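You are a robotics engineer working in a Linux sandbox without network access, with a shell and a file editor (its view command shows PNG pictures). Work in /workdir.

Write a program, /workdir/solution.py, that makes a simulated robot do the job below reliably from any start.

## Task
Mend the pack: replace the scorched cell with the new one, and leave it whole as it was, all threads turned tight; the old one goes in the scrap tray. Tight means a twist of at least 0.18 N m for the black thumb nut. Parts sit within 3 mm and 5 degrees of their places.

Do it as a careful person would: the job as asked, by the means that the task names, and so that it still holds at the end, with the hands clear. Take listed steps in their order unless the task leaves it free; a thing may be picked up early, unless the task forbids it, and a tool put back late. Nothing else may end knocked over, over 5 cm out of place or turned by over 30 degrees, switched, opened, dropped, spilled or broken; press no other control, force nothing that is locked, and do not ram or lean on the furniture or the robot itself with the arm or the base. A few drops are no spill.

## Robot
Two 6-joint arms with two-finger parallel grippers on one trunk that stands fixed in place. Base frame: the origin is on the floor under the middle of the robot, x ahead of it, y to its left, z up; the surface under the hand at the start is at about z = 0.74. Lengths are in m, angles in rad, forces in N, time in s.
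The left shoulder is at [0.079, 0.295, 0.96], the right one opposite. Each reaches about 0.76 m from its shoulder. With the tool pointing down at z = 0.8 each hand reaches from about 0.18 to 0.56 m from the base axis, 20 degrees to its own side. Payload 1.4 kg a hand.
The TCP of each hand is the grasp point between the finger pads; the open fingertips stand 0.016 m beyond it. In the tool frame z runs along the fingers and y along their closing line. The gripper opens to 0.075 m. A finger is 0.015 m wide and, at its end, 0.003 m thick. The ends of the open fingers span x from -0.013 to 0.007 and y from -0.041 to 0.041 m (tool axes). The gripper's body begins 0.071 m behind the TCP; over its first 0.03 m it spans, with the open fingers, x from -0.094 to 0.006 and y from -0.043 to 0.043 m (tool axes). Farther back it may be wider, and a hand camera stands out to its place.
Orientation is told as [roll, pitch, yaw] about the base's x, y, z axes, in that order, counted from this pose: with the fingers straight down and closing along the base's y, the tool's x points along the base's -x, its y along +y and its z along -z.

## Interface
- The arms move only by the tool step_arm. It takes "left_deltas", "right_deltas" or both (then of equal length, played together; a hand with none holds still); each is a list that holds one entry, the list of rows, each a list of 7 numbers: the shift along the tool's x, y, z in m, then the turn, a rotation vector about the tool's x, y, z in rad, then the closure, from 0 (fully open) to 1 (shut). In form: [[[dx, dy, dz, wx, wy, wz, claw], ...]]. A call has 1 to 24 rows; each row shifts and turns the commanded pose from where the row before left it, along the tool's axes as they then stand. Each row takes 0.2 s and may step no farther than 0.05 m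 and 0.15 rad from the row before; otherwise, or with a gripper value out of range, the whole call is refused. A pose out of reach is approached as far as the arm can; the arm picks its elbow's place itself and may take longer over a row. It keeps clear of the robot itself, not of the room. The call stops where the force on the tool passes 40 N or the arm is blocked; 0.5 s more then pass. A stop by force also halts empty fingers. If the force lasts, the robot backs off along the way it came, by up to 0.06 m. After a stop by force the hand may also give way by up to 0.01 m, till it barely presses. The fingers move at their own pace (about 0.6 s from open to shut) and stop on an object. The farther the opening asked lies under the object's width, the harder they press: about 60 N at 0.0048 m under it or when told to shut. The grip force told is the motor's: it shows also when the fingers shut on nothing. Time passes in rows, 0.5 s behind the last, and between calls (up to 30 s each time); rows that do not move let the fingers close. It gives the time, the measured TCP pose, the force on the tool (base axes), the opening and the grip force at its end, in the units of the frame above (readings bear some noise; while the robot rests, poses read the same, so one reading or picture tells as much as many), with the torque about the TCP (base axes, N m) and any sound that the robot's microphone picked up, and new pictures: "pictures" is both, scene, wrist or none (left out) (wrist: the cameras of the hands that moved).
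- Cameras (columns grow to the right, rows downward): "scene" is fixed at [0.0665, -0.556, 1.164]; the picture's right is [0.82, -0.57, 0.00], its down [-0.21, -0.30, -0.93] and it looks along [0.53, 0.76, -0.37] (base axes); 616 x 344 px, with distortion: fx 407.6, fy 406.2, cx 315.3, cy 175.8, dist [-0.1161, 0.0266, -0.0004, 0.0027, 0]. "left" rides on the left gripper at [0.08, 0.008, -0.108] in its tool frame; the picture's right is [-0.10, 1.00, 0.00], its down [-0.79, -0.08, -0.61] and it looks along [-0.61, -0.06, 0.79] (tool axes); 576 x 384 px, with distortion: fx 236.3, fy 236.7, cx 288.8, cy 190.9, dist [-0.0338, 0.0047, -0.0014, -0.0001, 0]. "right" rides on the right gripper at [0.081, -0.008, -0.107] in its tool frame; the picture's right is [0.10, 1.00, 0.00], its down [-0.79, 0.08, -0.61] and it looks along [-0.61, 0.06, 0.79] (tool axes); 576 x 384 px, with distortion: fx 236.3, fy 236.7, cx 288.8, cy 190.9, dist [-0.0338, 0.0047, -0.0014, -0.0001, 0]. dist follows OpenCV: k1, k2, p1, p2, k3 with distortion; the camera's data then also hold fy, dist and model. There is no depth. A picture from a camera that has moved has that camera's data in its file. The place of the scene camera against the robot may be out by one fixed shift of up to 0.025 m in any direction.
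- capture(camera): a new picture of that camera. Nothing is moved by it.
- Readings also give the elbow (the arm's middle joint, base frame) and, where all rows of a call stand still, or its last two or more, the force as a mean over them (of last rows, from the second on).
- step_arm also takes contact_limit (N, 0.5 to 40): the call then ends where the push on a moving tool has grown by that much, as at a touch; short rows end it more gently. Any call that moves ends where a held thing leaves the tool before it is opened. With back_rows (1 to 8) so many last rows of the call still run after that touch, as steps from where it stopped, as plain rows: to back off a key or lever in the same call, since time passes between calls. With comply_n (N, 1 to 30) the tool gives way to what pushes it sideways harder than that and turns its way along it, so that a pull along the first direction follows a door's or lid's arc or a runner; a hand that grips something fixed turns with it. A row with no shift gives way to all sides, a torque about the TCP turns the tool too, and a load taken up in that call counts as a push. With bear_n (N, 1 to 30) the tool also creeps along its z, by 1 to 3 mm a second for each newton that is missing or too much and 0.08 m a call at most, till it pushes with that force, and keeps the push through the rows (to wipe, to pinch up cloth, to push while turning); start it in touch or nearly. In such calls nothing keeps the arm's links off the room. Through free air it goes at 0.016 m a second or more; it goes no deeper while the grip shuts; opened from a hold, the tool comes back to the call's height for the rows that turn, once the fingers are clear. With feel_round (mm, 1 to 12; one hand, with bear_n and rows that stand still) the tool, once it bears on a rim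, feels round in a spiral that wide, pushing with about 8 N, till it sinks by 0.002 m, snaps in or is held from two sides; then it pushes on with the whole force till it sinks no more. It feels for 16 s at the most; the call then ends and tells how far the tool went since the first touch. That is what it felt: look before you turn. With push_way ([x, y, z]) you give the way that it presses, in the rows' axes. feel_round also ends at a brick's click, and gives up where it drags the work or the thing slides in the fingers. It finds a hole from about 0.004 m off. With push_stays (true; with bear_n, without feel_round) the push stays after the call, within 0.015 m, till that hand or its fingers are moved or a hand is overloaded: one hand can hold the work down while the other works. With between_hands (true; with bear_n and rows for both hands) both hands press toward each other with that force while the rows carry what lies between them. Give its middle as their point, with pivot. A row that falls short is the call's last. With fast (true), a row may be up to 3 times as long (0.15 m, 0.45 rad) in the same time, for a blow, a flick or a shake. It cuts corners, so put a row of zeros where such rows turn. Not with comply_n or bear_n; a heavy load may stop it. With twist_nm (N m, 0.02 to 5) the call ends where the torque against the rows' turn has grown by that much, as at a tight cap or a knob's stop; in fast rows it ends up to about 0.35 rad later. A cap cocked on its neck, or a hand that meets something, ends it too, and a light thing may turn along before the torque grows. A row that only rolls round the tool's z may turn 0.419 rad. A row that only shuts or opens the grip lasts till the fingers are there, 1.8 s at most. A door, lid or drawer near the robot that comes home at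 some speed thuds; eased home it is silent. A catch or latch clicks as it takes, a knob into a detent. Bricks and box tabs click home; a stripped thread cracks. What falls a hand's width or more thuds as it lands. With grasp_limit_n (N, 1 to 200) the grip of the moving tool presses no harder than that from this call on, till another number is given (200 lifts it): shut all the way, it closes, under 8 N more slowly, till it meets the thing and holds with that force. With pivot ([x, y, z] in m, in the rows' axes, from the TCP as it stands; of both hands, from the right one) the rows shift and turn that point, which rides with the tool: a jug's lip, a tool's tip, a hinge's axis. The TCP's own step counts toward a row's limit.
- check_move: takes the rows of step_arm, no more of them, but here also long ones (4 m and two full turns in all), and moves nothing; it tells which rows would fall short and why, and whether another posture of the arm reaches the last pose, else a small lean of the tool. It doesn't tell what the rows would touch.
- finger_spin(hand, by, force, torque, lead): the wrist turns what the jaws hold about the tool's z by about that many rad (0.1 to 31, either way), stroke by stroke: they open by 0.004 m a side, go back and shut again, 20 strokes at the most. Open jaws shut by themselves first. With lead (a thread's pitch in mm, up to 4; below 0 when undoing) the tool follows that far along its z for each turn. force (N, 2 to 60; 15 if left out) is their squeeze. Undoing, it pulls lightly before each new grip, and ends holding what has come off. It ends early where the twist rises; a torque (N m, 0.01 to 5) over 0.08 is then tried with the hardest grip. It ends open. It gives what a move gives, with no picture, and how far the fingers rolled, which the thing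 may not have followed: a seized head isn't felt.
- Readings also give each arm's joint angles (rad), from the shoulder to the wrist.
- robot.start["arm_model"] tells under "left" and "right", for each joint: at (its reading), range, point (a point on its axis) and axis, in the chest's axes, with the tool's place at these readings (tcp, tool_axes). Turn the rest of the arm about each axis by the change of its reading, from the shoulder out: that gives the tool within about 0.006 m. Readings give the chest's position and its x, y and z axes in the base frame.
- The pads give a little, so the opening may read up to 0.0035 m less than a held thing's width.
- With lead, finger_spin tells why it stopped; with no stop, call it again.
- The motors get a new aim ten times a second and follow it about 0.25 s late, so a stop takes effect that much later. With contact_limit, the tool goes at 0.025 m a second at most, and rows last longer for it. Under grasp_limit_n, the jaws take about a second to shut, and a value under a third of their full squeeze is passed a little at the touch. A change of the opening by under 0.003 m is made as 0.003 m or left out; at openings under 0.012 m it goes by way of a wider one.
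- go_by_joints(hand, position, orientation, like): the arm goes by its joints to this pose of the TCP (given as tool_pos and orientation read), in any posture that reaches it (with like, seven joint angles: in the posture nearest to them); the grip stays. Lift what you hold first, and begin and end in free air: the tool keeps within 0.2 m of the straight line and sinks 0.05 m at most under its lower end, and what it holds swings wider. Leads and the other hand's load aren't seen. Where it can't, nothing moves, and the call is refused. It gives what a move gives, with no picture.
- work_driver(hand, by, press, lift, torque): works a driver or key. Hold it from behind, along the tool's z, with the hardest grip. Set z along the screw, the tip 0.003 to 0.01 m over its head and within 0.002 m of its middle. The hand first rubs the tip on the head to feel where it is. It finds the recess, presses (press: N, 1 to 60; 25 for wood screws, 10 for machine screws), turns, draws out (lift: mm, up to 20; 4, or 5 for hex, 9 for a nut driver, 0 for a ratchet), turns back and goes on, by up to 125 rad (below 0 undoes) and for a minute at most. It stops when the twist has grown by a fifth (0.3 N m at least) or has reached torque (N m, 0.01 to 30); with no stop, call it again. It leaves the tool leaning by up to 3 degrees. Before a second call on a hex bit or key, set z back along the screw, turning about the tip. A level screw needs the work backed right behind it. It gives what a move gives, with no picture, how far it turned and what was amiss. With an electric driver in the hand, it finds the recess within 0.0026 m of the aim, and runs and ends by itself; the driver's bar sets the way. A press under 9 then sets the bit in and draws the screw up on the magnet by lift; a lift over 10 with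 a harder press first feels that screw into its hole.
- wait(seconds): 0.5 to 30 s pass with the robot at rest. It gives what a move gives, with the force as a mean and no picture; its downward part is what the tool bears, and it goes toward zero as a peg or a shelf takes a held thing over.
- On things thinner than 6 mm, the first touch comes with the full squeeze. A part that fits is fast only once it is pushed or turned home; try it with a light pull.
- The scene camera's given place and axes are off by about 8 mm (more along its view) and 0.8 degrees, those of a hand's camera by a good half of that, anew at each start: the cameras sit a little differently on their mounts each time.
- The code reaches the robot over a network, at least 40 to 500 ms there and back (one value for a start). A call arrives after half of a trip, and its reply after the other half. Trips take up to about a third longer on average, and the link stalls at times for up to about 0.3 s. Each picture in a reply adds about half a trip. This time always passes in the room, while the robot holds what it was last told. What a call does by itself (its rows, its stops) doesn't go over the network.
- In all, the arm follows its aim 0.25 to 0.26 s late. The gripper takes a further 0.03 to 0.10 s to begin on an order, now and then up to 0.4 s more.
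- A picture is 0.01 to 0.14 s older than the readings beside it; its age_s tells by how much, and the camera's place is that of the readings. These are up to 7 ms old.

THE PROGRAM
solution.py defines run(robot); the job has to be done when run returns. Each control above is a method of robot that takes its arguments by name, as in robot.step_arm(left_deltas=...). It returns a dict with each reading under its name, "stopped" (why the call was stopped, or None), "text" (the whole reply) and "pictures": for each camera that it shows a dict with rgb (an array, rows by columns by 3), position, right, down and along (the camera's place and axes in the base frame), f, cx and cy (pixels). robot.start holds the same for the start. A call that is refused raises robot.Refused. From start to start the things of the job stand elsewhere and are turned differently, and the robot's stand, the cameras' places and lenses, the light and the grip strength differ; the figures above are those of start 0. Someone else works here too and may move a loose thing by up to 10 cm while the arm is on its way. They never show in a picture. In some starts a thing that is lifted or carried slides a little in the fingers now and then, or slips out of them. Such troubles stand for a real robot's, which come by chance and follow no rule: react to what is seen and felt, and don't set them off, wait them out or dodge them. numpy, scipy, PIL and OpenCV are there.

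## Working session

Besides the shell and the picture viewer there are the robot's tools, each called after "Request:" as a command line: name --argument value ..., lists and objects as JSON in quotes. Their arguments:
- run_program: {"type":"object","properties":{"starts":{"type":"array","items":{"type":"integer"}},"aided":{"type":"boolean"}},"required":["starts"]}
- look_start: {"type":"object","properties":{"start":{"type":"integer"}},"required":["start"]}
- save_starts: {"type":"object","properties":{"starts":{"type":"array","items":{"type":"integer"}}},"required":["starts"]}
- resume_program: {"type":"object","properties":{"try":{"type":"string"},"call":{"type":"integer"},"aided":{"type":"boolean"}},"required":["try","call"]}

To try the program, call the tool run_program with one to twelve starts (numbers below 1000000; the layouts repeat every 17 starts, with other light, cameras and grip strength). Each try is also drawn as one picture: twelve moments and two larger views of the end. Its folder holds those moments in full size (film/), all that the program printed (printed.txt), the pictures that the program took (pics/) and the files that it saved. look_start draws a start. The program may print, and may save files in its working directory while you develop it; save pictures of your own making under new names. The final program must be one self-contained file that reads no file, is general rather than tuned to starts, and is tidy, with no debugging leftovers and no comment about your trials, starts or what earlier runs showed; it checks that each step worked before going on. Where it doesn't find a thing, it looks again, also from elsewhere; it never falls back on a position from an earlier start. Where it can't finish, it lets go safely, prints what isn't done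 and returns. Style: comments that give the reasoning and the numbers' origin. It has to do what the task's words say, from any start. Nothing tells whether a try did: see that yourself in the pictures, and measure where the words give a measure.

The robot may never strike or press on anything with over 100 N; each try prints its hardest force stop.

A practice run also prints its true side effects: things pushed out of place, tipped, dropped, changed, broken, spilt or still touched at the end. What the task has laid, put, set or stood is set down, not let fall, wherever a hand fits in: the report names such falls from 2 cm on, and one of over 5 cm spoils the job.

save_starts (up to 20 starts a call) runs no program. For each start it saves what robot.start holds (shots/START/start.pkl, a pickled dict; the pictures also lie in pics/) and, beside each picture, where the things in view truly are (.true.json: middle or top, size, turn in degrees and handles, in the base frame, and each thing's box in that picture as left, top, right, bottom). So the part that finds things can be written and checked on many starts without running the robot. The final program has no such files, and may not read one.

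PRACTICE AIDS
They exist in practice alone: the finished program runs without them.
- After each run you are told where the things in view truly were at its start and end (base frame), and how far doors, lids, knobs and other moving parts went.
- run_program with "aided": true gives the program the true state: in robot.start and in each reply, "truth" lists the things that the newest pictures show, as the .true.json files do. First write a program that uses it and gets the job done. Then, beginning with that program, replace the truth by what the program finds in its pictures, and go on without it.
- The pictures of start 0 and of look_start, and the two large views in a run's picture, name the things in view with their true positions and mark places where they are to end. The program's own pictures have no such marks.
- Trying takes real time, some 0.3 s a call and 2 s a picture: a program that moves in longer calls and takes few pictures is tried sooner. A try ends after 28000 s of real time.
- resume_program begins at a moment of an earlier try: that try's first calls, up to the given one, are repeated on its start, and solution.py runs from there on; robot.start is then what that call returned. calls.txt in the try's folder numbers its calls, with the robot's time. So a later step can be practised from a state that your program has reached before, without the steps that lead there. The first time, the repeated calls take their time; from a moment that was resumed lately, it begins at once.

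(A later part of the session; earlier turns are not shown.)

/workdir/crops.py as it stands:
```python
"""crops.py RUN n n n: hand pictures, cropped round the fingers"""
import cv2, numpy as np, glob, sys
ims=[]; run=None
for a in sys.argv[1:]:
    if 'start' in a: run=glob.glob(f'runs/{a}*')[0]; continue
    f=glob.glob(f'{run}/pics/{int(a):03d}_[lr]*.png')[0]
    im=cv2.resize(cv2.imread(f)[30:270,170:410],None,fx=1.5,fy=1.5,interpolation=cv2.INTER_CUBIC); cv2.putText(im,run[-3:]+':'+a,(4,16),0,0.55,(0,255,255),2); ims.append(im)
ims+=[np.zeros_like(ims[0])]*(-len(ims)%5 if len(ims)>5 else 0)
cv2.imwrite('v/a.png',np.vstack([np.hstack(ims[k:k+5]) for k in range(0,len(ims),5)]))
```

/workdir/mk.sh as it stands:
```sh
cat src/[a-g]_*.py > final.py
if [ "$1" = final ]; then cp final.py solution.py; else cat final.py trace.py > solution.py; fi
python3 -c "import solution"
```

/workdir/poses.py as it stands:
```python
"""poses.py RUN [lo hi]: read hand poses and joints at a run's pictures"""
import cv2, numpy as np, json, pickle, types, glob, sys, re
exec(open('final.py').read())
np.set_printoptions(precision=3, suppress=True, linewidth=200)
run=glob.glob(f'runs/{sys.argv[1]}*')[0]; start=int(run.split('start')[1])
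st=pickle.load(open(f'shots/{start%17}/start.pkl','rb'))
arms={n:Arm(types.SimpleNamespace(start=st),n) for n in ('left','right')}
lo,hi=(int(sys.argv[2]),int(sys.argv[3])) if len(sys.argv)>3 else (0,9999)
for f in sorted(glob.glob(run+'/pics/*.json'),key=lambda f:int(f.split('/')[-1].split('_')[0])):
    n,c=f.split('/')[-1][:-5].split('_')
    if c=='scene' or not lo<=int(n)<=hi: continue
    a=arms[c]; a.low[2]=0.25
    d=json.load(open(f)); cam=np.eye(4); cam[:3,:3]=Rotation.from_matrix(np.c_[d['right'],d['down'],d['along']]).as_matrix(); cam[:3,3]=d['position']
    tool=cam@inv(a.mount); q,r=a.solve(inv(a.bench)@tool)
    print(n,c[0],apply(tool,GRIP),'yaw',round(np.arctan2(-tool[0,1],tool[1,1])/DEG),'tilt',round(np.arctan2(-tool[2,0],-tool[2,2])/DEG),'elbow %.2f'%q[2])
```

```bash
cd /workdir; sh mk.sh final; cat lg.sh; grep -n "put in the strip (narrow)" runs/040_start231/note.txt | head -2; awk '/put in the strip \(narrow\)/{f=1} f' runs/040_start231/note.txt | grep -v "  fit " | sed -n 14,75p | cut -c1-200
```

```text
#!/bin/sh
# lg.sh RUN FROM_REGEX [N] [grep -v regex]
awk -v p="$2" '$0~p{f=1} f' runs/$1*/note.txt | grep -v "${4:-spot }" | sed 's/  */ /g; s/\[ /[/g' | cut -c1-190 | head -${3:-100}
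88:1419.7 c26   persist(put in the strip (narrow), outer, contact strip)
1467.4 c33          . l 1 <-132.7 24.8 41.6 yaw -90 tilt 35 roll 0> lag [ 0.6  0.9 -0.3] w 24.1 F [-3.5  1.2  1.4] Tz 0.0
1468.5 c34          . l 1 <-132.5 23.1 42.2 yaw -90 tilt 35 roll 0> lag [ 0.8 -0.8  0.4] w 24.1 F [-2.6  0.5  0.7] Tz -0.03
1469.5 c35          . l 1 <-133.7 23.8 41.8 yaw -90 tilt 35 roll 0> lag [-0.4 -0.2  0. ] w 24.1 F [0.8 0.5 0. ] Tz -0.01
1471.6 c36          . l 6 <-133.9 24.3 15.7 yaw -90 tilt 35 roll 0> lag [-0.6  0.3  2. ] w 24.1 F [-0.2 -0.5  2.3] Tz 0.0
1472.7 c37       look#16 left <-134.1 24.0 15.6 yaw -90 tilt 35 roll 0> contact strip True [-133.2 24.5 0.4 | 0.1 -0.2 -0.3]
1474.3 c38          . l 1 <-134.1 25.0 14.0 yaw -90 tilt 35 roll -0> lag [-0.8  0.5  0.1] w 24.1 F [-1.7 -0.3  1.1] Tz 0.02
1475.4 c39          . l 1 <-133.7 24.8 13.8 yaw -90 tilt 35 roll -0> lag [-0.5  0.3 -0.1] w 24.1 F [-2.1  0.7  0.6] Tz 0.0
1476.9 c40          . l 1 <-133.2 24.9 13.4 yaw -90 tilt 35 roll -0> lag [ 0.   0.4 -0.5] w 17.4 F [-1.4 -0.2  1.6] Tz 0.02
1478.2 c41          . l 2 <-134.2 25.6 17.5 yaw -90 tilt 35 roll -0> lag [-0.9  0.6 -3.4] w 17.2 F [ 1.  -1.3 -3.1] Tz 0.0
1479.5 c42          . l 2 <-133.7 24.5 24.8 yaw -90 tilt 35 roll -0> lag [-0.4 -0.5 -3.6] w 17.2 F [-0.1  0.  -2.5] Tz -0.02
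1480.5 c43       look#17 left <-134.2 24.7 24.4 yaw -90 tilt 35 roll -0> HELD [-134.3 24.8 11.5 | 0.2 0.3 -0.2] slid [-0.0 0.5 0.1 | 0.0 0.0 0.1]
1480.5 c43      best_goal(contact strip, Goals(1))
1480.5 c43      -> [0.0 0.0 77.0 | 0.0 0.0 0.0]
1480.5 c43     -> [0.0 0.0 77.0 | 0.0 0.0 0.0]  cpu 2.1
1480.5 c43     insert(contact strip, [0.0 0.0 77.0 | 0.0 0.0 0.0])
1484.3 c44         . l 11 <-44.4 -1.2 121.7 yaw -90 tilt 35 roll 0> lag [ 0.3 -1.  -0.7] w 17.2 F [-5.6  0.4 -0.6] Tz -0.01
1485.4 c45      look#18 left <-45.2 -2.6 121.8 yaw -90 tilt 35 roll 0> HELD [-45.0 -2.5 108.9 | -0.0 -0.3 0.1] slid [0.1 0.4 0.1 | -0.0 0.1 0.3]
1487.8 c46         . l 5 <1.6 1.6 127.3 yaw -90 tilt 34 roll 0> lag [ 1.3  0.8 -1.7] w 17.2 F [-7.6  1.7 -2.2] Tz 0.04
1488.9 c47      look#19 left <1.3 0.6 127.0 yaw -90 tilt 34 roll 0> HELD [1.5 1.0 114.3 | 0.3 -0.3 0.2] slid [0.1 0.7 0.3 | 0.0 -0.1 0.1]
1490.6 c48         . l 1 <-0.4 0.5 123.1 yaw -90 tilt 34 roll -0> lag [-0.3  0.7 -1.1] w 17.2 F [ 5.1 -1.4 -0.7] Tz -0.01
1491.6 c49      look#20 left <-0.5 0.7 122.5 yaw -90 tilt 34 roll -0> HELD [-0.3 1.2 109.9 | 0.6 0.1 0.3] slid [0.2 0.9 0.4 | 0.1 -0.0 0.2]
1493.4 c50         . l 2 <-0.0 -0.1 117.6 yaw -90 tilt 35 roll -0> lag [ 0.2  0.3 -1. ] w 17.2 F [-6.7  0.2 -0.7] Tz 0.04
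1494.5 c51         . l 1 <0.1 -0.0 117.7 yaw -90 tilt 35 roll -0> lag [ 0.2  0.3 -0.9] w 17.2 F [-5.3  0.9 -0.6] Tz 0.01
1495.6 c52         . l 1 <-0.1 -0.9 117.6 yaw -90 tilt 35 roll -0> lag [ 0.1 -0.5 -1. ] w 17.2 F [-5.8  0.9 -1.2] Tz 0.01
1496.6 c53         . l 1 <-0.1 0.6 114.4 yaw -90 tilt 35 roll -0> lag [ 0.1  0.8 -4.3] w 17.2 F [ 6.3 -1.5 -0.7] Tz 0.03
1497.7 c54         . l 1 <-0.4 -0.6 115.2 yaw -90 tilt 35 roll 0> lag [-0.3 -0.2 -3.5] w 17.2 F [ 6.2 -1.6 -0.1] Tz -0.03
1497.7 c54      lower([0.0 0.0 77.0 | 0.0 0.0 0.0], array(7,))
1498.8 c55          . l 1 <-0.3 -0.6 114.8 yaw -90 tilt 35 roll 0> lag [-0.2 -0.2 -2.3] w 17.2 F [ 5.7 -0.2 -0.3] Tz -0.01
1499.9 c56          . l 1 <-0.4 -0.5 113.6 yaw -90 tilt 35 roll 0> lag [-0.3 -0.1 -2. ] w 17.2 F [ 3.7 -0.9 -0.1] Tz -0.02
1501.0 c57          . l 1 <-0.3 0.4 111.8 yaw -90 tilt 35 roll 0> lag [-0.2  0.8 -2.3] w 17.2 F [ 1.9 -0.8 -0.7] Tz 0.05
1502.0 c58          . l 1 <-0.3 -0.9 112.6 yaw -90 tilt 35 roll 0> lag [-0.2 -0.5 -0. ] w 17.2 F [ 2.2 -0.5 -0.3] Tz 0.01
1503.1 c59          . l 1 <-0.2 -1.5 111.2 yaw -90 tilt 35 roll -0> lag [-0.  -1.1  0.1] w 17.2 F [ 4.  -0.3  0.4] Tz -0.02
1504.2 c60          . l 1 <-0.1 -0.8 110.3 yaw -90 tilt 35 roll 0> lag [ 0.1 -0.4  0.7] w 17.2 F [ 3.  -0.2  0.9] Tz 0.05
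1505.3 c61          . l 1 <-0.6 -1.0 108.0 yaw -90 tilt 35 roll -0> lag [-0.4 -0.6 -0.1] w 17.2 F [ 1.9 -0.9  0. ] Tz -0.03
1505.3 c61      -> True
1505.3 c61      lower([0.0 0.0 77.0 | 0.0 0.0 0.0], array(4,), 20)
1506.4 c62          . l 1 <0.2 -0.2 105.9 yaw -90 tilt 35 roll -0> lag [0.3 0.2 0.8] w 17.2 F [1.6 0.5 0.9] Tz 0.01
1507.5 c63          . l 1 <-0.1 -0.4 102.7 yaw -90 tilt 35 roll -0> lag [0.  0.  1.1] w 17.2 F [ 0.1 -0.2 -0.8] Tz 0.03
1508.6 c64          . l 1 <-0.4 -0.7 98.7 yaw -90 tilt 35 roll 0> lag [-0.3 -0.3  0.6] w 17.2 F [0.  0.3 1.6] Tz 0.01
1509.7 c65          . l 1 <-0.4 0.0 95.2 yaw -90 tilt 35 roll -0> lag [-0.2  0.4  0.6] w 17.2 F [ 0.3 -1.   0.3] Tz -0.02
1509.7 c65      -> True
1509.7 c65      lower([0.0 0.0 77.0 | 0.0 0.0 0.0], array(10,), 20)
1510.8 c66          . l 1 <0.6 0.5 92.2 yaw -90 tilt 35 roll -0> lag [ 0.7  0.9 -0.4] w 17.2 F [ 4.8 -0.9 -1.1] Tz 0.01
1511.9 c67          . l 1 <-0.5 -0.8 89.8 yaw -90 tilt 35 roll 0> lag [-0.3 -0.4 -1.3] w 17.2 F [ 5.5 -0.6  2.8] Tz 0.0
1513.0 c68          . l 1 <0.1 -1.1 89.9 yaw -90 tilt 35 roll 0> lag [ 0.3 -0.7  0.3] w 17.2 F [-6.1  0.7 -1.5] Tz 0.0
1514.1 c69          . l 1 <0.4 -1.2 89.6 yaw -90 tilt 35 roll 0> lag [ 0.6 -0.7  1.5] w 17.2 F [-5.5  1.6  1. ] Tz 0.03
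1515.1 c70          . l 1 <0.2 -1.2 89.5 yaw -90 tilt 35 roll 0> lag [ 0.4 -0.7  2.9] w 17.2 F [4.7 0.2 5.1] Tz -0.01
1516.2 c71          . l 1 <0.3 -1.0 89.2 yaw -90 tilt 35 roll 0> lag [ 0.4 -0.5  4. ] w 17.2 F [4.9 0.6 5.6] Tz -0.02
1517.3 c72          . l 1 <0.0 -1.6 88.4 yaw -90 tilt 36 roll 0> lag [ 0.2 -1.1  4.7] w 17.2 F [-4.5  1.7  5.5] Tz -0.01
1517.3 c72      -> False
1518.4 c73      look#21 left <0.8 -0.3 90.1 yaw -90 tilt 36 roll 0> HELD [1.0 -0.7 76.9 | -0.1 -0.6 -0.0] slid [0.1 0.1 -0.2 | 0.7 -0.2 -0.0]
1518.4 c73     let_go(0.0770)
1520.3 c74         . l 1 <-0.2 0.9 85.9 yaw -90 tilt 35 roll 0> lag [-0.6  0.   0.8] w 37.4 F [-5.5  0.8  0. ] Tz 0.03
1521.3 c75      look#22 left <-0.5 0.7 85.3 yaw -90 tilt 35 roll -0> contact strip True [0.8 -0.7 77.1 | -0.0 -0.1 -0.2]
1521.3 c75    -> None  cpu 4.4
1521.3 c75   -> None  cpu 4.4
1521.3 c75   persist(stage, stage, [-70.0 20.0 0.0 | 0.0 0.0 0.0])
1521.3 c75    fetch(contact strip, Goals(1))
1521.3 c75     choose_grasp(contact strip, Goals(1))
1521.3 c75      detours(contact strip, array(2, 14))
1521.3 c75      -> (array(2, 14), Goals(5000), array(5000,))  cpu 39.2
1521.3 c75      detours(contact strip, array(2, 14))
```

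```bash
cd /workdir; awk '/put in the strip \(ends\)/{n++} n==2' runs/040_start231/note.txt | grep -v "^.*-> (" | head -150 | cut -c1-190
```

```text
1735.8 c183  persist(put in the strip (ends), outer, contact strip)
1735.8 c183   put_back(contact strip)
1735.8 c183    fetch(contact strip, Goals(1))
1735.8 c183     choose_grasp(contact strip, Goals(1))
1735.8 c183     pick(contact strip, <-0.0 0.0 13.5 yaw 0 tilt 35 roll -0>)
1738.3 c184         . l 4 <-74.8 -33.4 87.7 yaw 2 tilt 33 roll -0> lag [-0.8 -1.5  2.4] w 74.5 F [ 2.2 -1.3  0.8] Tz -0.03
1740.3 c185         . l 1 <-73.5 -33.9 88.2 yaw 3 tilt 33 roll -1> lag [ 0.9 -1.2  1.9] w 51.7 F [ 0.4 -0.9 -0.4] Tz -0.05
1741.4 c186        fit 402/478 334/363 313/314 view [0.3 0.2 0.1] [ 0.   0.1 -0.1]
1741.4 c186      look#48 left <-73.7 -34.1 87.9 yaw 3 tilt 33 roll -0> contact strip True [-74.6 -31.0 -0.1 | 0.0 2.0 3.4]
1743.4 c187         . l 3 <-73.3 -31.7 44.1 yaw 3 tilt 33 roll -0> lag [ 0.8 -0.7  2.6] w 51.7 F [0.  0.5 0.8] Tz -0.03
1744.4 c188        fit 267/393 359/379 267/278 view [ 0.6 -0.2  0.1] [0.1 0.1 0.1]
1744.4 c188      look#49 left <-73.4 -32.4 44.3 yaw 3 tilt 33 roll -0> contact strip True [-74.1 -31.2 -0.0 | -0.1 2.3 3.2]
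1746.0 c189         . l 1 <-71.5 -29.8 41.2 yaw 3 tilt 33 roll -0> lag [ 2.   1.  -0.2] w 51.7 F [-1.9  1.9  0.2] Tz 0.0
1747.2 c190         . l 2 <-72.4 -29.8 14.0 yaw 3 tilt 32 roll 0> lag [1.3 1.2 0.7] w 51.7 F [-2.4  1.   3.6] Tz -0.05
1748.3 c191        fit 144/197 335/362 243/264 view [ 0.2 -0.  -0.1] [ 0.1 -0.   0. ]
1748.3 c191      look#50 left <-72.3 -29.8 13.7 yaw 4 tilt 32 roll 0> contact strip True [-74.1 -31.5 0.3 | 0.0 1.9 3.3]
1749.8 c192         . l 1 <-73.7 -31.1 11.8 yaw 3 tilt 33 roll 0> lag [ 0.   0.2 -1.9] w 51.7 F [ 0.4  0.5 -0.5] Tz -0.05
1750.9 c193         . l 1 <-73.9 -31.9 12.5 yaw 3 tilt 33 roll 0> lag [-0.2 -0.4 -1.3] w 51.7 F [ 2.9 -1.4 -2.7] Tz 0.0
1752.0 c194         . l 1 <-73.9 -32.2 12.6 yaw 3 tilt 33 roll 0> lag [-0.2 -0.8 -1.2] w 51.7 F [ 0.2 -0.1 -1.2] Tz -0.02
1753.1 c195         . l 1 <-73.5 -31.2 13.5 yaw 3 tilt 33 roll -0> lag [ 0.1  0.3 -0.2] w 51.7 F [ 0.9 -1.2 -2. ] Tz 0.01
1755.3 c196         . l 1 <-72.8 -31.7 14.4 yaw 3 tilt 33 roll -0> lag [ 0.9 -0.2  0.7] w 31.5 F [-0.5  0.3 -0.9] Tz -0.02
1756.6 c197         . l 2 <-73.7 -31.6 19.9 yaw 3 tilt 33 roll 0> lag [-0.9  0.  -1.9] w 31.5 F [-0.2 -0.5 -2.8] Tz -0.01
1757.9 c198         . l 2 <-72.6 -31.1 27.9 yaw 3 tilt 33 roll -0> lag [ 0.2  0.6 -1.5] w 31.5 F [ 1.8 -0.3 -2.3] Tz -0.01
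1759.0 c199        fit 228/301 298/350 161/167 view [0.1 0.5 0.1] [-0.1  0.1 -0. ]
1759.0 c199      look#51 left <-72.9 -31.3 27.4 yaw 3 tilt 33 roll -0> HELD [-74.5 -31.4 13.2 | -0.1 2.3 3.0] slid [-0.2 -0.0 -0.0 | 0.1 0.2 -0.3]
1759.0 c199     best_goal(contact strip, Goals(1))
1759.0 c199     -> [0.0 0.0 77.0 | 0.0 0.0 0.0]
1759.0 c199    -> [0.0 0.0 77.0 | 0.0 0.0 0.0]
1759.0 c199    insert(contact strip, [0.0 0.0 77.0 | 0.0 0.0 0.0])
1761.7 c200        . l 7 <-44.9 2.3 121.9 yaw 1 tilt 35 roll 0> lag [-1.2  1.7 -1.8] w 31.5 F [-2.   0.7 -3.2] Tz 0.03
1762.8 c201       fit 493/553 212/345 363/366 view [-0.5  0.4 -0. ] [-0.1 -0.1 -0.1]
1762.8 c201       fit 492/547 220/347 362/365 view [-0.5  0.4 -0. ] [-0.1 -0.1 -0.1]
1762.8 c201       fit 490/540 230/349 362/365 view [-0.5  0.4 -0. ] [-0.1 -0.1 -0.1]
1762.8 c201     look#52 left <-44.6 2.9 121.9 yaw 1 tilt 35 roll 0> HELD [-45.3 3.0 107.8 | 0.2 -1.2 1.6] slid [0.1 0.0 0.1 | 0.0 -1.1 0.6]
1765.2 c202        . l 3 <0.7 -0.7 131.3 yaw -1 tilt 34 roll -0> lag [-0.4 -0.1  0.8] w 31.5 F [-6.   3.3 -2.1] Tz 0.05
1766.2 c203       fit 681/777 279/338 88/88 view [0.6 0.  0.4] [ 0.   0.1 -0. ]
1766.2 c203     look#53 left <0.4 -1.4 131.9 yaw -1 tilt 34 roll -0> HELD [-0.8 -1.5 117.8 | -0.1 2.6 -0.9] slid [-0.1 0.0 0.1 | 0.0 1.6 -0.1]
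1768.0 c204        . l 2 <-1.4 0.1 123.7 yaw -0 tilt 36 roll -0> lag [-2.  -0.  -1.8] w 31.5 F [ 4.8 -2.4 -1.6] Tz -0.03
1769.1 c205       fit 672/788 277/341 97/97 view [-1.4  0.7 -0.5] [-0.1 -0.2 -0. ]
1769.1 c205     look#54 left <-1.2 1.9 122.8 yaw -0 tilt 36 roll -0> HELD [-2.0 1.9 108.7 | 0.0 0.8 -0.3] slid [-0.1 0.0 0.1 | 0.0 1.6 -0.1]
1770.9 c206        . l 2 <-1.6 -0.7 121.2 yaw -0 tilt 36 roll -0> lag [-2.1 -0.4  1. ] w 31.5 F [0.  1.3 0.6] Tz -0.07
1771.9 c207        . l 1 <0.0 -1.0 120.7 yaw -0 tilt 36 roll -0> lag [-0.5 -0.9  0.6] w 31.5 F [-2.8  1.1 -0.1] Tz -0.04
1773.0 c208        . l 1 <1.0 -0.1 121.1 yaw 0 tilt 37 roll 0> lag [0.3 0.  1. ] w 31.5 F [-1.7  0.3 -0.4] Tz -0.05
1774.1 c209        . l 1 <1.2 0.2 120.9 yaw 0 tilt 37 roll -0> lag [0.6 0.3 0.8] w 31.5 F [ 0.3 -0.2  1. ] Tz 0.02
1775.2 c210        . l 1 <1.3 0.7 121.1 yaw 0 tilt 37 roll -0> lag [0.7 0.8 1. ] w 31.5 F [-2.1  0.7 -0.8] Tz 0.01
1775.2 c210     lower([0.0 0.0 77.0 | 0.0 0.0 0.0], array(7,))
1776.2 c211         . l 1 <1.1 0.1 120.5 yaw 0 tilt 37 roll -0> lag [0.5 0.2 1.9] w 31.5 F [0.  0.  0.8] Tz -0.03
1777.3 c212         . l 1 <0.6 -0.2 118.6 yaw 0 tilt 36 roll 0> lag [-0.  -0.2  1.4] w 31.5 F [ 0.9 -0.6 -1. ] Tz -0.01
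1778.4 c213         . l 1 <1.1 0.1 117.5 yaw 0 tilt 36 roll 0> lag [0.5 0.2 1.9] w 31.5 F [-0.4 -0.3  0.9] Tz 0.05
1779.5 c214         . l 1 <0.9 -0.2 116.3 yaw 0 tilt 36 roll 0> lag [ 0.2 -0.2  2.3] w 31.5 F [0.8 0.8 0.2] Tz 0.02
1780.7 c215         . l 1 <0.9 0.2 114.2 yaw 0 tilt 37 roll -0> lag [0.2 0.2 1.6] w 31.5 F [ 0.  -0.7  0.7] Tz -0.01
1781.8 c216         . l 1 <0.9 0.3 113.3 yaw 0 tilt 37 roll -0> lag [0.3 0.4 2.2] w 31.5 F [ 1.2 -0.9  0.8] Tz 0.02
1782.9 c217         . l 1 <1.3 0.2 111.3 yaw 0 tilt 37 roll -0> lag [0.6 0.3 1.7] w 31.5 F [-5.2  2.1 -0.7] Tz 0.01
1782.9 c217     -> True
1782.9 c217     lower([0.0 0.0 77.0 | 0.0 0.0 0.0], array(4,), 20)
1784.0 c218         . l 1 <0.8 0.1 109.2 yaw 0 tilt 37 roll 0> lag [0.1 0.2 2.6] w 31.5 F [ 0.1 -0.9  0. ] Tz 0.02
1785.1 c219         . l 1 <0.9 0.2 106.3 yaw 0 tilt 37 roll -0> lag [0.2 0.3 3.2] w 31.5 F [-0.7 -0.5  1.8] Tz -0.03
1786.2 c220         . l 1 <0.9 0.6 101.8 yaw 0 tilt 37 roll -0> lag [0.3 0.6 2.2] w 31.5 F [-0.2 -0.2  1.2] Tz -0.03
1787.2 c221         . l 1 <0.4 0.2 98.8 yaw -0 tilt 37 roll -0> lag [-0.2  0.2  2.7] w 31.5 F [ 0.1 -0.2  1.3] Tz 0.01
1787.2 c221     -> True
1787.2 c221     lower([0.0 0.0 77.0 | 0.0 0.0 0.0], array(10,), 20)
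1788.3 c222         . l 1 <1.6 0.3 96.8 yaw 0 tilt 36 roll -0> lag [1.  0.3 2.7] w 31.5 F [-2.6  2.  -0.6] Tz 0.0
1789.4 c223         . l 1 <0.6 -1.1 94.8 yaw 0 tilt 36 roll -0> lag [-0.  -1.   2.3] w 31.5 F [ 3.1 -0.8  0. ] Tz -0.05
1790.5 c224         . l 1 <0.8 -0.3 93.0 yaw 0 tilt 37 roll -0> lag [ 0.1 -0.2  2. ] w 31.5 F [ 2.3 -0.2  0.3] Tz -0.07
1791.6 c225         . l 1 <0.8 0.2 92.3 yaw 0 tilt 37 roll -0> lag [0.1 0.3 2.8] w 31.5 F [ 2.3 -0.5  0. ] Tz -0.08
1792.6 c226         . l 1 <0.8 -0.3 91.3 yaw 0 tilt 37 roll -0> lag [ 0.1 -0.2  3.2] w 31.5 F [-2.4  0.9  1.6] Tz 0.02
1793.7 c227         . l 1 <1.5 0.7 90.9 yaw 0 tilt 36 roll -0> lag [0.9 0.8 4.4] w 31.5 F [-4.9  2.2  3.3] Tz 0.0
1794.8 c228         . l 1 <1.3 -1.1 90.5 yaw 0 tilt 37 roll -0> lag [ 0.7 -1.1  5.5] w 31.5 F [ 1.  -0.1  5.4] Tz 0.01
1795.9 c229         . l 1 <2.7 -0.3 89.7 yaw 0 tilt 37 roll -0> lag [ 2.  -0.3  6.1] w 31.5 F [ 1.2 -1.5  6. ] Tz -0.02
1795.9 c229     -> False
1797.0 c230       fit 669/750 115/319 160/166 view [-0.2 -1.  -0. ] [0.  0.1 0. ]
1797.0 c230       fit 673/762 137/302 160/166 view [-0.2 -1.  -0. ] [0.  0.1 0. ]
1797.0 c230       fit 673/762 137/302 160/166 view [-0.2 -1.  -0. ] [0.  0.1 0. ]
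1797.0 c230     look#55 left <2.9 -0.6 90.6 yaw 0 tilt 37 roll -0> HELD [1.6 -0.7 77.2 | 0.1 3.2 0.2] slid [-0.0 0.0 0.0 | -0.0 -0.0 -0.0]
1797.0 c230    -> None  cpu 2.5
1797.0 c230    let_go(0.0770)
1799.2 c231        . l 1 <2.4 -0.5 88.9 yaw 0 tilt 37 roll -0> lag [ 1.5 -0.3  4.5] w 52.5 F [ 0.1 -1.1  2.7] Tz -0.01
1800.3 c232       fit 678/761 186/316 179/187 view [0.1 0.  0.1] [-0.1  0.1  0. ]
1800.3 c232     look#56 left <2.4 -0.4 88.7 yaw 0 tilt 37 roll -0> contact strip True [2.0 0.4 77.4 | 0.0 0.2 0.8]
1800.3 c232   !! put_back: Mishap the contact strip isn't down in its seat
1800.3 c232   put_back(contact strip)
1800.3 c232    fetch(contact strip, Goals(1))
1800.3 c232     choose_grasp(contact strip, Goals(1))
1800.3 c232     pick(contact strip, <0.0 0.0 13.5 yaw -90 tilt 35 roll -0>)
1804.8 c233         . l 15 <2.2 0.8 120.0 yaw -89 tilt 35 roll -1> lag [0.1 0.1 1.9] w 52.5 F [ 6.2 -1.1  0.3] Tz 0.03
1806.2 c234         . l 1 <1.8 0.3 119.6 yaw -89 tilt 35 roll -0> lag [-0.3 -0.5  1.1] w 36.5 F [-4.3  1.3  0. ] Tz -0.03
1807.3 c235        fit 153/172 160/167 173/211 view [ 0.2  0.  -0.5] [ 0.  -0.   0.1]
1807.3 c235      look#57 left <2.2 -0.1 119.9 yaw -89 tilt 35 roll -0> contact strip True [0.9 0.1 77.1 | 0.1 -0.1 0.1]
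1808.8 c236         . l 1 <0.1 0.6 117.9 yaw -90 tilt 35 roll -0> lag [-0.7  0.5 -0.8] w 36.5 F [ 5.7 -1.2  0.9] Tz 0.02
1809.9 c237        fit 161/185 163/168 180/211 view [ 0.2  0.5 -0.7] [-0.1  0.1  0. ]
1809.9 c237      look#58 left <-0.2 0.2 117.1 yaw -90 tilt 35 roll -0> contact strip True [0.9 -0.2 77.3 | 0.1 -0.2 0.1]
1811.7 c238         . l 2 <0.8 -0.1 94.5 yaw -90 tilt 35 roll 0> lag [-0.1  0.1  3.4] w 36.5 F [ 0.8 -0.7  1.2] Tz 0.0
1812.8 c239        fit 183/217 151/183 197/237 view [-0.1 -0.6  0.4] [-0.  -0.1 -0.1]
1812.8 c239      look#59 left <1.0 0.2 95.0 yaw -90 tilt 35 roll 0> contact strip True [1.0 0.1 77.2 | 0.1 -0.1 -0.0]
1814.3 c240         . l 1 <-0.2 -0.1 89.7 yaw -90 tilt 35 roll 0> lag [-1.1 -0.2 -0.9] w 36.5 F [2.7 0.1 0.9] Tz 0.02
1815.3 c241         . l 1 <-0.3 -0.1 89.6 yaw -90 tilt 35 roll 0> lag [-1.2 -0.1 -1.1] w 36.5 F [2.1 0.6 0.7] Tz 0.02
1816.4 c242         . l 1 <1.8 0.4 90.8 yaw -90 tilt 35 roll 0> lag [0.8 0.4 0.1] w 36.5 F [-5.8  0.1  0.2] Tz 0.03
1818.5 c243         . l 1 <0.7 -0.3 90.4 yaw -90 tilt 35 roll -0> lag [-0.2 -0.3 -0.3] w 17.4 F [-5.8  1.6  0.3] Tz -0.02
1819.8 c244         . l 2 <1.2 0.4 94.5 yaw -90 tilt 35 roll -0> lag [ 0.5  0.6 -3.4] w 17.4 F [-1.   0.4 -1.2] Tz -0.03
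1821.1 c245         . l 2 <0.8 0.1 101.7 yaw -90 tilt 35 roll -0> lag [ 0.1  0.3 -3.7] w 17.4 F [ 4.2 -1.3 -2.5] Tz 0.01
1822.1 c246        fit 93/102 166/212 141/175 view [ 0.3 -0.   0.4] [-0.1 -0.1  0.1]
1822.1 c246      look#60 left <0.7 -0.6 105.8 yaw -90 tilt 35 roll -0> HELD [0.6 -0.4 93.4 | 0.8 0.4 -0.3] slid [-0.1 -0.1 0.8 | 0.7 0.1 -0.1]
1822.1 c246     best_goal(contact strip, Goals(1))
1822.1 c246     -> [0.0 0.0 77.0 | 0.0 0.0 0.0]
1822.1 c246    -> [0.0 0.0 77.0 | 0.0 0.0 0.0]
1822.1 c246    insert(contact strip, [0.0 0.0 77.0 | 0.0 0.0 0.0])
1825.5 c247        . l 10 <-43.5 1.8 119.3 yaw -91 tilt 36 roll -0> lag [ 1.3  1.9 -2.1] w 17.4 F [ 6.5  0.2 -0.6] Tz -0.01
1826.5 c248       fit 377/483 179/235 30/30 view [0.1 0.8 1.2] [-0.1 -0.1  0.1]
1826.5 c248     look#61 left <-43.4 3.2 118.5 yaw -91 tilt 36 roll -0> HELD [-43.3 3.1 106.4 | -0.4 0.3 -0.1] slid [0.1 -0.3 1.2 | 0.1 0.1 0.3]
1828.9 c249        . l 5 <-0.2 -1.2 130.0 yaw -90 tilt 36 roll 0> lag [-0.  -0.6  1.4] w 17.4 F [-7.1  0.8 -1.4] Tz -0.01
1830.0 c250       fit 45/45 143/182 73/74 view [ 0.4 -0.2 -1.5] [0.1 0.2 0. ]
1830.0 c250     look#62 left <-1.1 -2.7 129.8 yaw -91 tilt 36 roll 0> HELD [-0.8 -2.8 117.9 | -0.4 -0.4 -0.2] slid [0.3 -0.3 1.3 | 0.1 -0.2 0.1]
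1831.7 c251        . l 2 <-1.2 -0.3 123.8 yaw -90 tilt 36 roll -0> lag [-1.1 -0.3  0.2] w 17.4 F [ 3.6 -1.3 -0.1] Tz 0.05
1832.8 c252       fit 66/79 117/164 85/85 view [-0.   0.1 -0.7] [ 0.1  0.1 -0. ]
1832.8 c252     look#63 left <-1.6 -0.8 123.4 yaw -90 tilt 36 roll -0> HELD [-1.6 -0.9 111.0 | 0.2 0.3 -0.3] slid [0.0 -0.4 0.8 | 0.5 -0.1 -0.0]
1834.5 c253        . l 2 <-0.8 0.7 118.4 yaw -90 tilt 36 roll -0> lag [-0.9  0.4 -0.1] w 17.4 F [ 3.7 -0.9  0.5] Tz 0.02
1835.5 c254        . l 1 <-0.7 0.2 117.8 yaw -90 tilt 36 roll -0> lag [-0.7 -0.  -0.6] w 17.4 F [-4.6  0.6 -1.2] Tz 0.0
1836.6 c255        . l 1 <-0.2 -0.0 118.0 yaw -90 tilt 36 roll -0> lag [-0.2 -0.2 -0.4] w 17.4 F [-0.6  0.2 -0.3] Tz -0.01
1837.7 c256        . l 1 <-0.1 0.2 115.6 yaw -90 tilt 36 roll -0> lag [-0.1  0.  -2.9] w 17.4 F [ 8.7 -2.  -1.2] Tz -0.04
1837.7 c256     lower([0.0 0.0 77.0 | 0.0 0.0 0.0], array(7,))
1838.8 c257         . l 1 <0.2 0.2 115.1 yaw -90 tilt 36 roll -0> lag [ 0.2 -0.  -1.8] w 17.4 F [-4.7  0.8 -1.5] Tz -0.03
1839.9 c258         . l 1 <0.2 0.0 113.2 yaw -90 tilt 36 roll -0> lag [ 0.1 -0.2 -2.2] w 17.4 F [ 1.7 -0.4 -0.4] Tz -0.01
1841.0 c259         . l 1 <-0.1 0.5 112.0 yaw -90 tilt 36 roll -0> lag [-0.2  0.3 -1.9] w 17.4 F [ 5.3 -1.7 -0.4] Tz -0.02
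1842.0 c260         . l 1 <0.2 -0.1 111.2 yaw -90 tilt 36 roll -0> lag [ 0.2 -0.3 -1.3] w 17.4 F [3.3 0.2 0. ] Tz -0.01
1843.2 c261         . l 1 <0.7 0.5 109.6 yaw -90 tilt 36 roll 0> lag [ 0.7  0.3 -1.4] w 17.4 F [ 5.7 -1.3 -0.7] Tz -0.03
1844.3 c262         . l 1 <0.1 0.4 107.1 yaw -90 tilt 36 roll -0> lag [ 0.1  0.2 -2.4] w 17.4 F [ 4.8 -0.7 -0.6] Tz 0.01
1845.4 c263         . l 1 <0.5 -0.3 108.4 yaw -90 tilt 36 roll 0> lag [ 0.5 -0.4  0.4] w 17.4 F [-0.5 -0.5 -1.1] Tz 0.01
1845.4 c263     -> True
1845.4 c263     lower([0.0 0.0 77.0 | 0.0 0.0 0.0], array(4,), 20)
1846.5 c264         . l 1 <-0.6 -0.4 104.9 yaw -90 tilt 36 roll -0> lag [-0.6 -0.6 -0. ] w 17.4 F [1.6 0.4 0.1] Tz 0.0
1847.5 c265         . l 1 <-0.0 -0.1 102.9 yaw -90 tilt 36 roll -0> lag [-0.  -0.2  1.5] w 17.4 F [-0.2  0.5  1.1] Tz 0.02
1848.6 c266         . l 1 <0.2 -0.3 98.4 yaw -90 tilt 36 roll 0> lag [ 0.2 -0.5  0.5] w 17.4 F [ 3.3 -0.7  0.4] Tz 0.0
1849.7 c267         . l 1 <0.5 0.1 95.7 yaw -90 tilt 36 roll -0> lag [ 0.4 -0.1  1.3] w 17.4 F [-2.1  2.  -0.6] Tz -0.03
1849.7 c267     -> True
1849.7 c267     lower([0.0 0.0 77.0 | 0.0 0.0 0.0], array(10,), 20)
1850.8 c268         . l 1 <0.2 -0.4 93.9 yaw -90 tilt 36 roll -0> lag [ 0.1 -0.6  1.5] w 17.4 F [-0.6  0.1 -0.1] Tz -0.02
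1851.9 c269         . l 1 <-0.4 0.3 91.5 yaw -90 tilt 36 roll -0> lag [-0.5  0.1  0.6] w 17.4 F [ 4.4 -1.5  0.3] Tz 0.01
1852.9 c270         . l 1 <-0.3 0.6 90.4 yaw -90 tilt 36 roll -0> lag [-0.4  0.4  0.9] w 17.4 F [-5.6  0.5 -1.4] Tz 0.03
1854.0 c271         . l 1 <0.5 0.7 89.6 yaw -90 tilt 36 roll -0> lag [0.4 0.5 1.6] w 17.4 F [ 1.8 -1.   2. ] Tz 0.0
1855.1 c272         . l 1 <0.3 0.1 88.9 yaw -90 tilt 36 roll 0> lag [ 0.2 -0.1  2.4] w 17.4 F [0.1 0.2 3.6] Tz 0.0
1856.2 c273         . l 1 <0.6 -0.2 88.7 yaw -90 tilt 36 roll -0> lag [ 0.5 -0.4  3.7] w 17.4 F [-7.   1.8  2.5] Tz 0.01
1856.2 c273     -> False
1857.3 c274       fit 163/213 85/134 187/227 view [ 0.2 -0.3  0.9] [-0.  -0.1  0.1]
1857.3 c274       fit 164/227 100/146 188/227 view [ 0.2 -0.2  0.9] [-0.  -0.1  0.1]
1857.3 c274       fit 167/230 100/148 188/227 view [ 0.2 -0.2  0.8] [-0.  -0.1  0.1]
1857.3 c274     look#64 left <0.7 0.5 89.1 yaw -90 tilt 36 roll -0> HELD [0.8 -0.2 76.5 | -0.2 -0.2 0.0] slid [0.1 -0.9 0.7 | 0.4 -0.3 -0.1]
1857.3 c274    let_go(0.0770)
1859.4 c275        . l 1 <0.7 0.7 86.3 yaw -90 tilt 36 roll -0> lag [ 0.5 -0.2  1. ] w 37.4 F [-5.1  0.9  0.6] Tz 0.01
1860.5 c276       fit 158/201 152/184 165/200 view [-0.   0.1 -0.1] [ 0. -0. -0.]
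1860.5 c276     look#65 left <0.8 0.6 86.2 yaw -90 tilt 36 roll -0> contact strip True [0.7 0.4 77.2 | 0.1 -0.0 0.0]
```

```bash
cd /workdir; export OMP_NUM_THREADS=1 OPENBLAS_NUM_THREADS=1; awk '/start_nut/{f=1} f' runs/040_start231/note.txt | grep -v "  fit " | grep -E "start_nut|Strokes|nut_height|-> 0\.|is_tight|STOP|!!|l (19|2[0-9]) " | head -30 | cut -c1-160; awk '/is_tight/{f=1} f' runs/040_start231/note.txt | grep -v "  fit " | tail -14 | cut -c1-160; python3 fake.py 7 "seed=1, slip=0.001, mover=0.03" | tail -12; grep -E "cpu [0-9][0-9]" fk/7/note.txt | cut -c1-120 | head -20
```

```text
1920.5 c319    start_nut(right nut)
1998.1 c370     nut_height(right nut)
1999.1 c371     -> 0.1018
1999.1 c371    -> Strokes(left tilt 45 -90..30)
2015.3 c379    nut_height(right nut)
2016.4 c380    -> 0.1016
2035.5 c385       . l 28 <1.5 -85.5 115.4 yaw 30 tilt 45 roll -0> lag [1.4 1.5 0.7] w 48.3 F [-4.9  5.6 -0.8] Tz -0.08
2057.8 c393       . l 29 <-0.2 -87.6 116.0 yaw 30 tilt 45 roll -1> lag [-0.3 -0.6  1.7] w 48.3 F [-5.4  5.4 -0.8] Tz -0.02
2077.6 c399       . l 29 <-0.3 -85.8 114.6 yaw 30 tilt 45 roll 0> lag [-0.3  1.2  0.6] w 48.3 F [-5.1  7.  -1.3] Tz -0.05
2097.8 c405       . l 28 <-0.1 -85.5 115.3 yaw 30 tilt 45 roll -0> lag [-0.1  1.5  1.6] w 48.3 F [-5.8  6.3 -1.3] Tz -0.04
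2097.8 c405    nut_height(right nut)
2098.9 c406    -> 0.1003
2120.4 c413       . l 28 <0.3 -86.8 114.3 yaw 30 tilt 45 roll -0> lag [0.3 0.2 0.9] w 47.5 F [-5.3  4.9 -0.3] Tz -0.05
2139.3 c418       . l 29 <0.3 -84.3 114.5 yaw 30 tilt 45 roll -0> lag [0.3 2.7 1.5] w 48.3 F [-3.6  4.9 -0.7] Tz -0.01
2162.3 c427       . l 28 <0.8 -85.7 115.3 yaw 30 tilt 45 roll 0> lag [0.7 1.3 2.6] w 48.3 F [-0.8  0.3 -0.3] Tz -0.06
2182.3 c433       . l 29 <0.1 -85.6 112.7 yaw 30 tilt 45 roll 0> lag [0.1 1.4 0.3] w 48.3 F [-6.   5.  -0.3] Tz -0.05
2182.3 c433    nut_height(right nut)
2183.3 c434    -> 0.0990
2203.6 c440       . l 28 <-0.9 -87.4 113.9 yaw 30 tilt 45 roll -0> lag [-1.  -0.3  1.9] w 48.3 F [-5.1  4.6 -0.6] Tz -0.05
2223.4 c446       . l 28 <0.3 -85.6 112.7 yaw 30 tilt 45 roll -0> lag [0.3 1.5 1. ] w 48.3 F [ 0.3 -0.5 -0.4] Tz -0.09
2243.1 c452       . l 28 <0.3 -86.1 112.1 yaw 30 tilt 45 roll 0> lag [0.3 0.9 0.8] w 48.3 F [ 2.8 -3.  -0.5] Tz -0.04
2263.7 c459       . l 29 <-0.4 -85.7 112.4 yaw 30 tilt 45 roll -0> lag [-0.4  1.3  1.4] w 48.3 F [-4.6  6.  -0.3] Tz -0.03
2263.7 c459    nut_height(right nut)
2264.8 c460    -> 0.0976
2284.9 c466       . l 29 <0.4 -87.0 111.9 yaw 30 tilt 45 roll 0> lag [0.4 0.  1.3] w 48.3 F [0.1 0.3 0. ] Tz -0.04
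2304.8 c472       . l 28 <0.4 -86.9 111.9 yaw 30 tilt 45 roll -0> lag [0.4 0.1 1.5] w 48.3 F [ 0.  -0.4  0.1] Tz -0.07
2324.7 c478       . l 28 <-0.0 -86.1 111.3 yaw 30 tilt 45 roll 0> lag [-0.   0.9  1.2] w 48.3 F [-4.9  6.   0.2] Tz -0.08
2344.6 c484       . l 28 <0.4 -86.2 110.2 yaw 30 tilt 45 roll -0> lag [0.4 0.8 0.5] w 48.3 F [-5.4  5.1 -0.2] Tz -0.02
2344.6 c484    nut_height(right nut)
2345.7 c485    -> 0.0963
2382.6 c500        . l 4 <1.1 -86.0 107.8 yaw -18 tilt 45 roll -0> lag [ 1.   0.8 -1.7] w 26.2 F [ 6.6 -5.4 -2. ] Tz 0.28
2384.2 c501        . l 4 <1.2 -86.1 108.2 yaw -22 tilt 45 roll -0> lag [ 1.1  0.7 -1.4] w 26.2 F [ 5.4 -5.3 -0.8] Tz 0.35
2385.9 c502        . l 4 <1.2 -86.2 108.3 yaw -26 tilt 45 roll -1> lag [ 1.2  0.6 -1.2] w 26.5 F [ 4.6 -5.2 -1.7] Tz 0.41
2385.9 c502    -> True
2387.6 c503       . l 1 <1.2 -86.1 107.7 yaw -25 tilt 45 roll -0> lag [ 1.2  0.6 -1.8] w 48.3 F [-0.2 -0.4 -1.2] Tz 0.0
2387.6 c503    nut_height(right nut)
2388.7 c504     look#94 left <1.3 -87.0 107.6 yaw -26 tilt 45 roll -1> right nut True [-0.0 -87.0 96.1 | -0.2 -0.4 0.0]
2388.7 c504    -> 0.0961
2388.7 c504   -> None  cpu 11.4
2388.7 c504  -> None  cpu 11.4
2388.7 c504  retire()
2394.1 c505      . l 20 <-346.1 360.7 260.0 yaw 44 tilt 1 roll -1> lag [-7.6 -2.  -1.2] w 48.3 F [2.5 1.7 2. ] Tz 0.01
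2395.2 c506      . r 1 <-347.9 -576.2 262.3 yaw -43 tilt 5 roll -1> lag [-1.3  2.2  1.4] w 75.0 F [-0.3 -0.8  1.2] Tz 0.05
2395.2 c506  cpu total 240.51746468
While trying to take off the left nut: the place for the left nut isn't free.
While trying to screw on the left nut: the left nut isn't where it was.
While trying to screw on the left nut: the left nut isn't where it was.
The pack is mended.
start 7 clock 1430 real 245 pictures 150 ['new cell moved', 'new cell moved', 'new cell moved', 'left nut moved', 'left nut moved', 'left nut moved', 'left nut moved', 'left nut moved', 'left nut moved', 'left nut moved']
[('old', '[0.3 -270.0 4.0 | 0.0 -0.0 45.0]', 0), ('contact strip', '[0.0 0.0 77.0 | 0.0 0.0 0.0]', 0), ('cover', '[0.0 0.0 71.0 | 0.0 0.0 0.0]', 0), ('left nut', '[0.0 87.0 96.0 | 0.0 0.0 0.0]', np.float64(0.43)), ('right nut', '[0.0 -87.0 96.0 | 0.0 0.0 0.0]', np.float64(0.42)), ('new cell', '[0.0 -30.0 12.0 | 0.0 0.0 0.0]', 0)]
  46.1 c26    -> None  cpu 29.1
  46.1 c26   -> None  cpu 29.1
 224.0 c83    -> None  cpu 10.6
 255.1 c110  -> None  cpu 16.8
 502.4 c199   -> None  cpu 12.7
 523.3 c218  -> None  cpu 17.3
 562.3 c251  -> None  cpu 12.5
 597.9 c283  -> None  cpu 11.7
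 663.7 c334    -> [0.0 -270.1 4.0 | 0.0 0.0 45.0]  cpu 29.5
 686.0 c353   -> None  cpu 32.5
 686.0 c353  -> None  cpu 32.5
 878.9 c519    -> None  cpu 11.2
1127.6 c604   -> None  cpu 21.5
1127.6 c604  -> None  cpu 21.5
1140.9 c610       -> (array(2, 144), Goals(125), array(125,))  cpu 15.2
1140.9 c610      -> (left, <0.0 0.0 13.5 yaw -30 tilt -25 roll 0>)  cpu 15.8
1152.4 c616       -> (array(2, 144), Goals(125), array(125,))  cpu 14.5
1152.4 c616      -> (left, <0.0 -0.0 13.5 yaw -60 tilt -25 roll 0>)  cpu 15.1
1164.5 c627      -> (array(2, 144), Goals(125), array(125,))  cpu 14.7
1203.0 c657     -> [0.0 87.0 101.8 | -0.0 -0.0 -90.0]  cpu 36.9
```

```bash
cd /workdir; export OMP_NUM_THREADS=1 OPENBLAS_NUM_THREADS=1; python3 poses.py 037_start236 380 500 | awk '$7<-60'
```

```text
380 l [0.541 0.097 0.857] yaw -90 tilt 36 elbow 0.95
382 l [0.542 0.095 0.833] yaw -90 tilt 36 elbow 1.00
394 l [0.543 0.099 0.853] yaw -90 tilt 35 elbow 0.97
399 l [0.54  0.099 0.857] yaw -90 tilt 35 elbow 0.95
401 l [0.54  0.098 0.833] yaw -90 tilt 36 elbow 1.02
408 l [0.541 0.099 0.858] yaw -90 tilt 35 elbow 0.93
410 l [0.39  0.107 0.826] yaw -61 tilt 35 elbow 2.18
429 l [0.541 0.068 0.829] yaw -74 tilt 26 elbow 0.94
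431 l [0.541 0.068 0.829] yaw -74 tilt 26 elbow 0.94
433 l [0.542 0.068 0.804] yaw -74 tilt 26 elbow 1.00
448 l [0.542 0.067 0.868] yaw -75 tilt 26 elbow 0.82
```

```bash
cd /workdir; export OMP_NUM_THREADS=1 OPENBLAS_NUM_THREADS=1; python3 crops.py 037_start236 382 394 399 401 408; cp v/a.png v/b.png; python3 crops.py 037_start234 445 454 460 470 474; python3 -c "
import cv2,numpy as np
cv2.imwrite('v/a.png',np.vstack([cv2.imread('v/b.png'),cv2.imread('v/a.png')]))"
```

```text
(no output)
```

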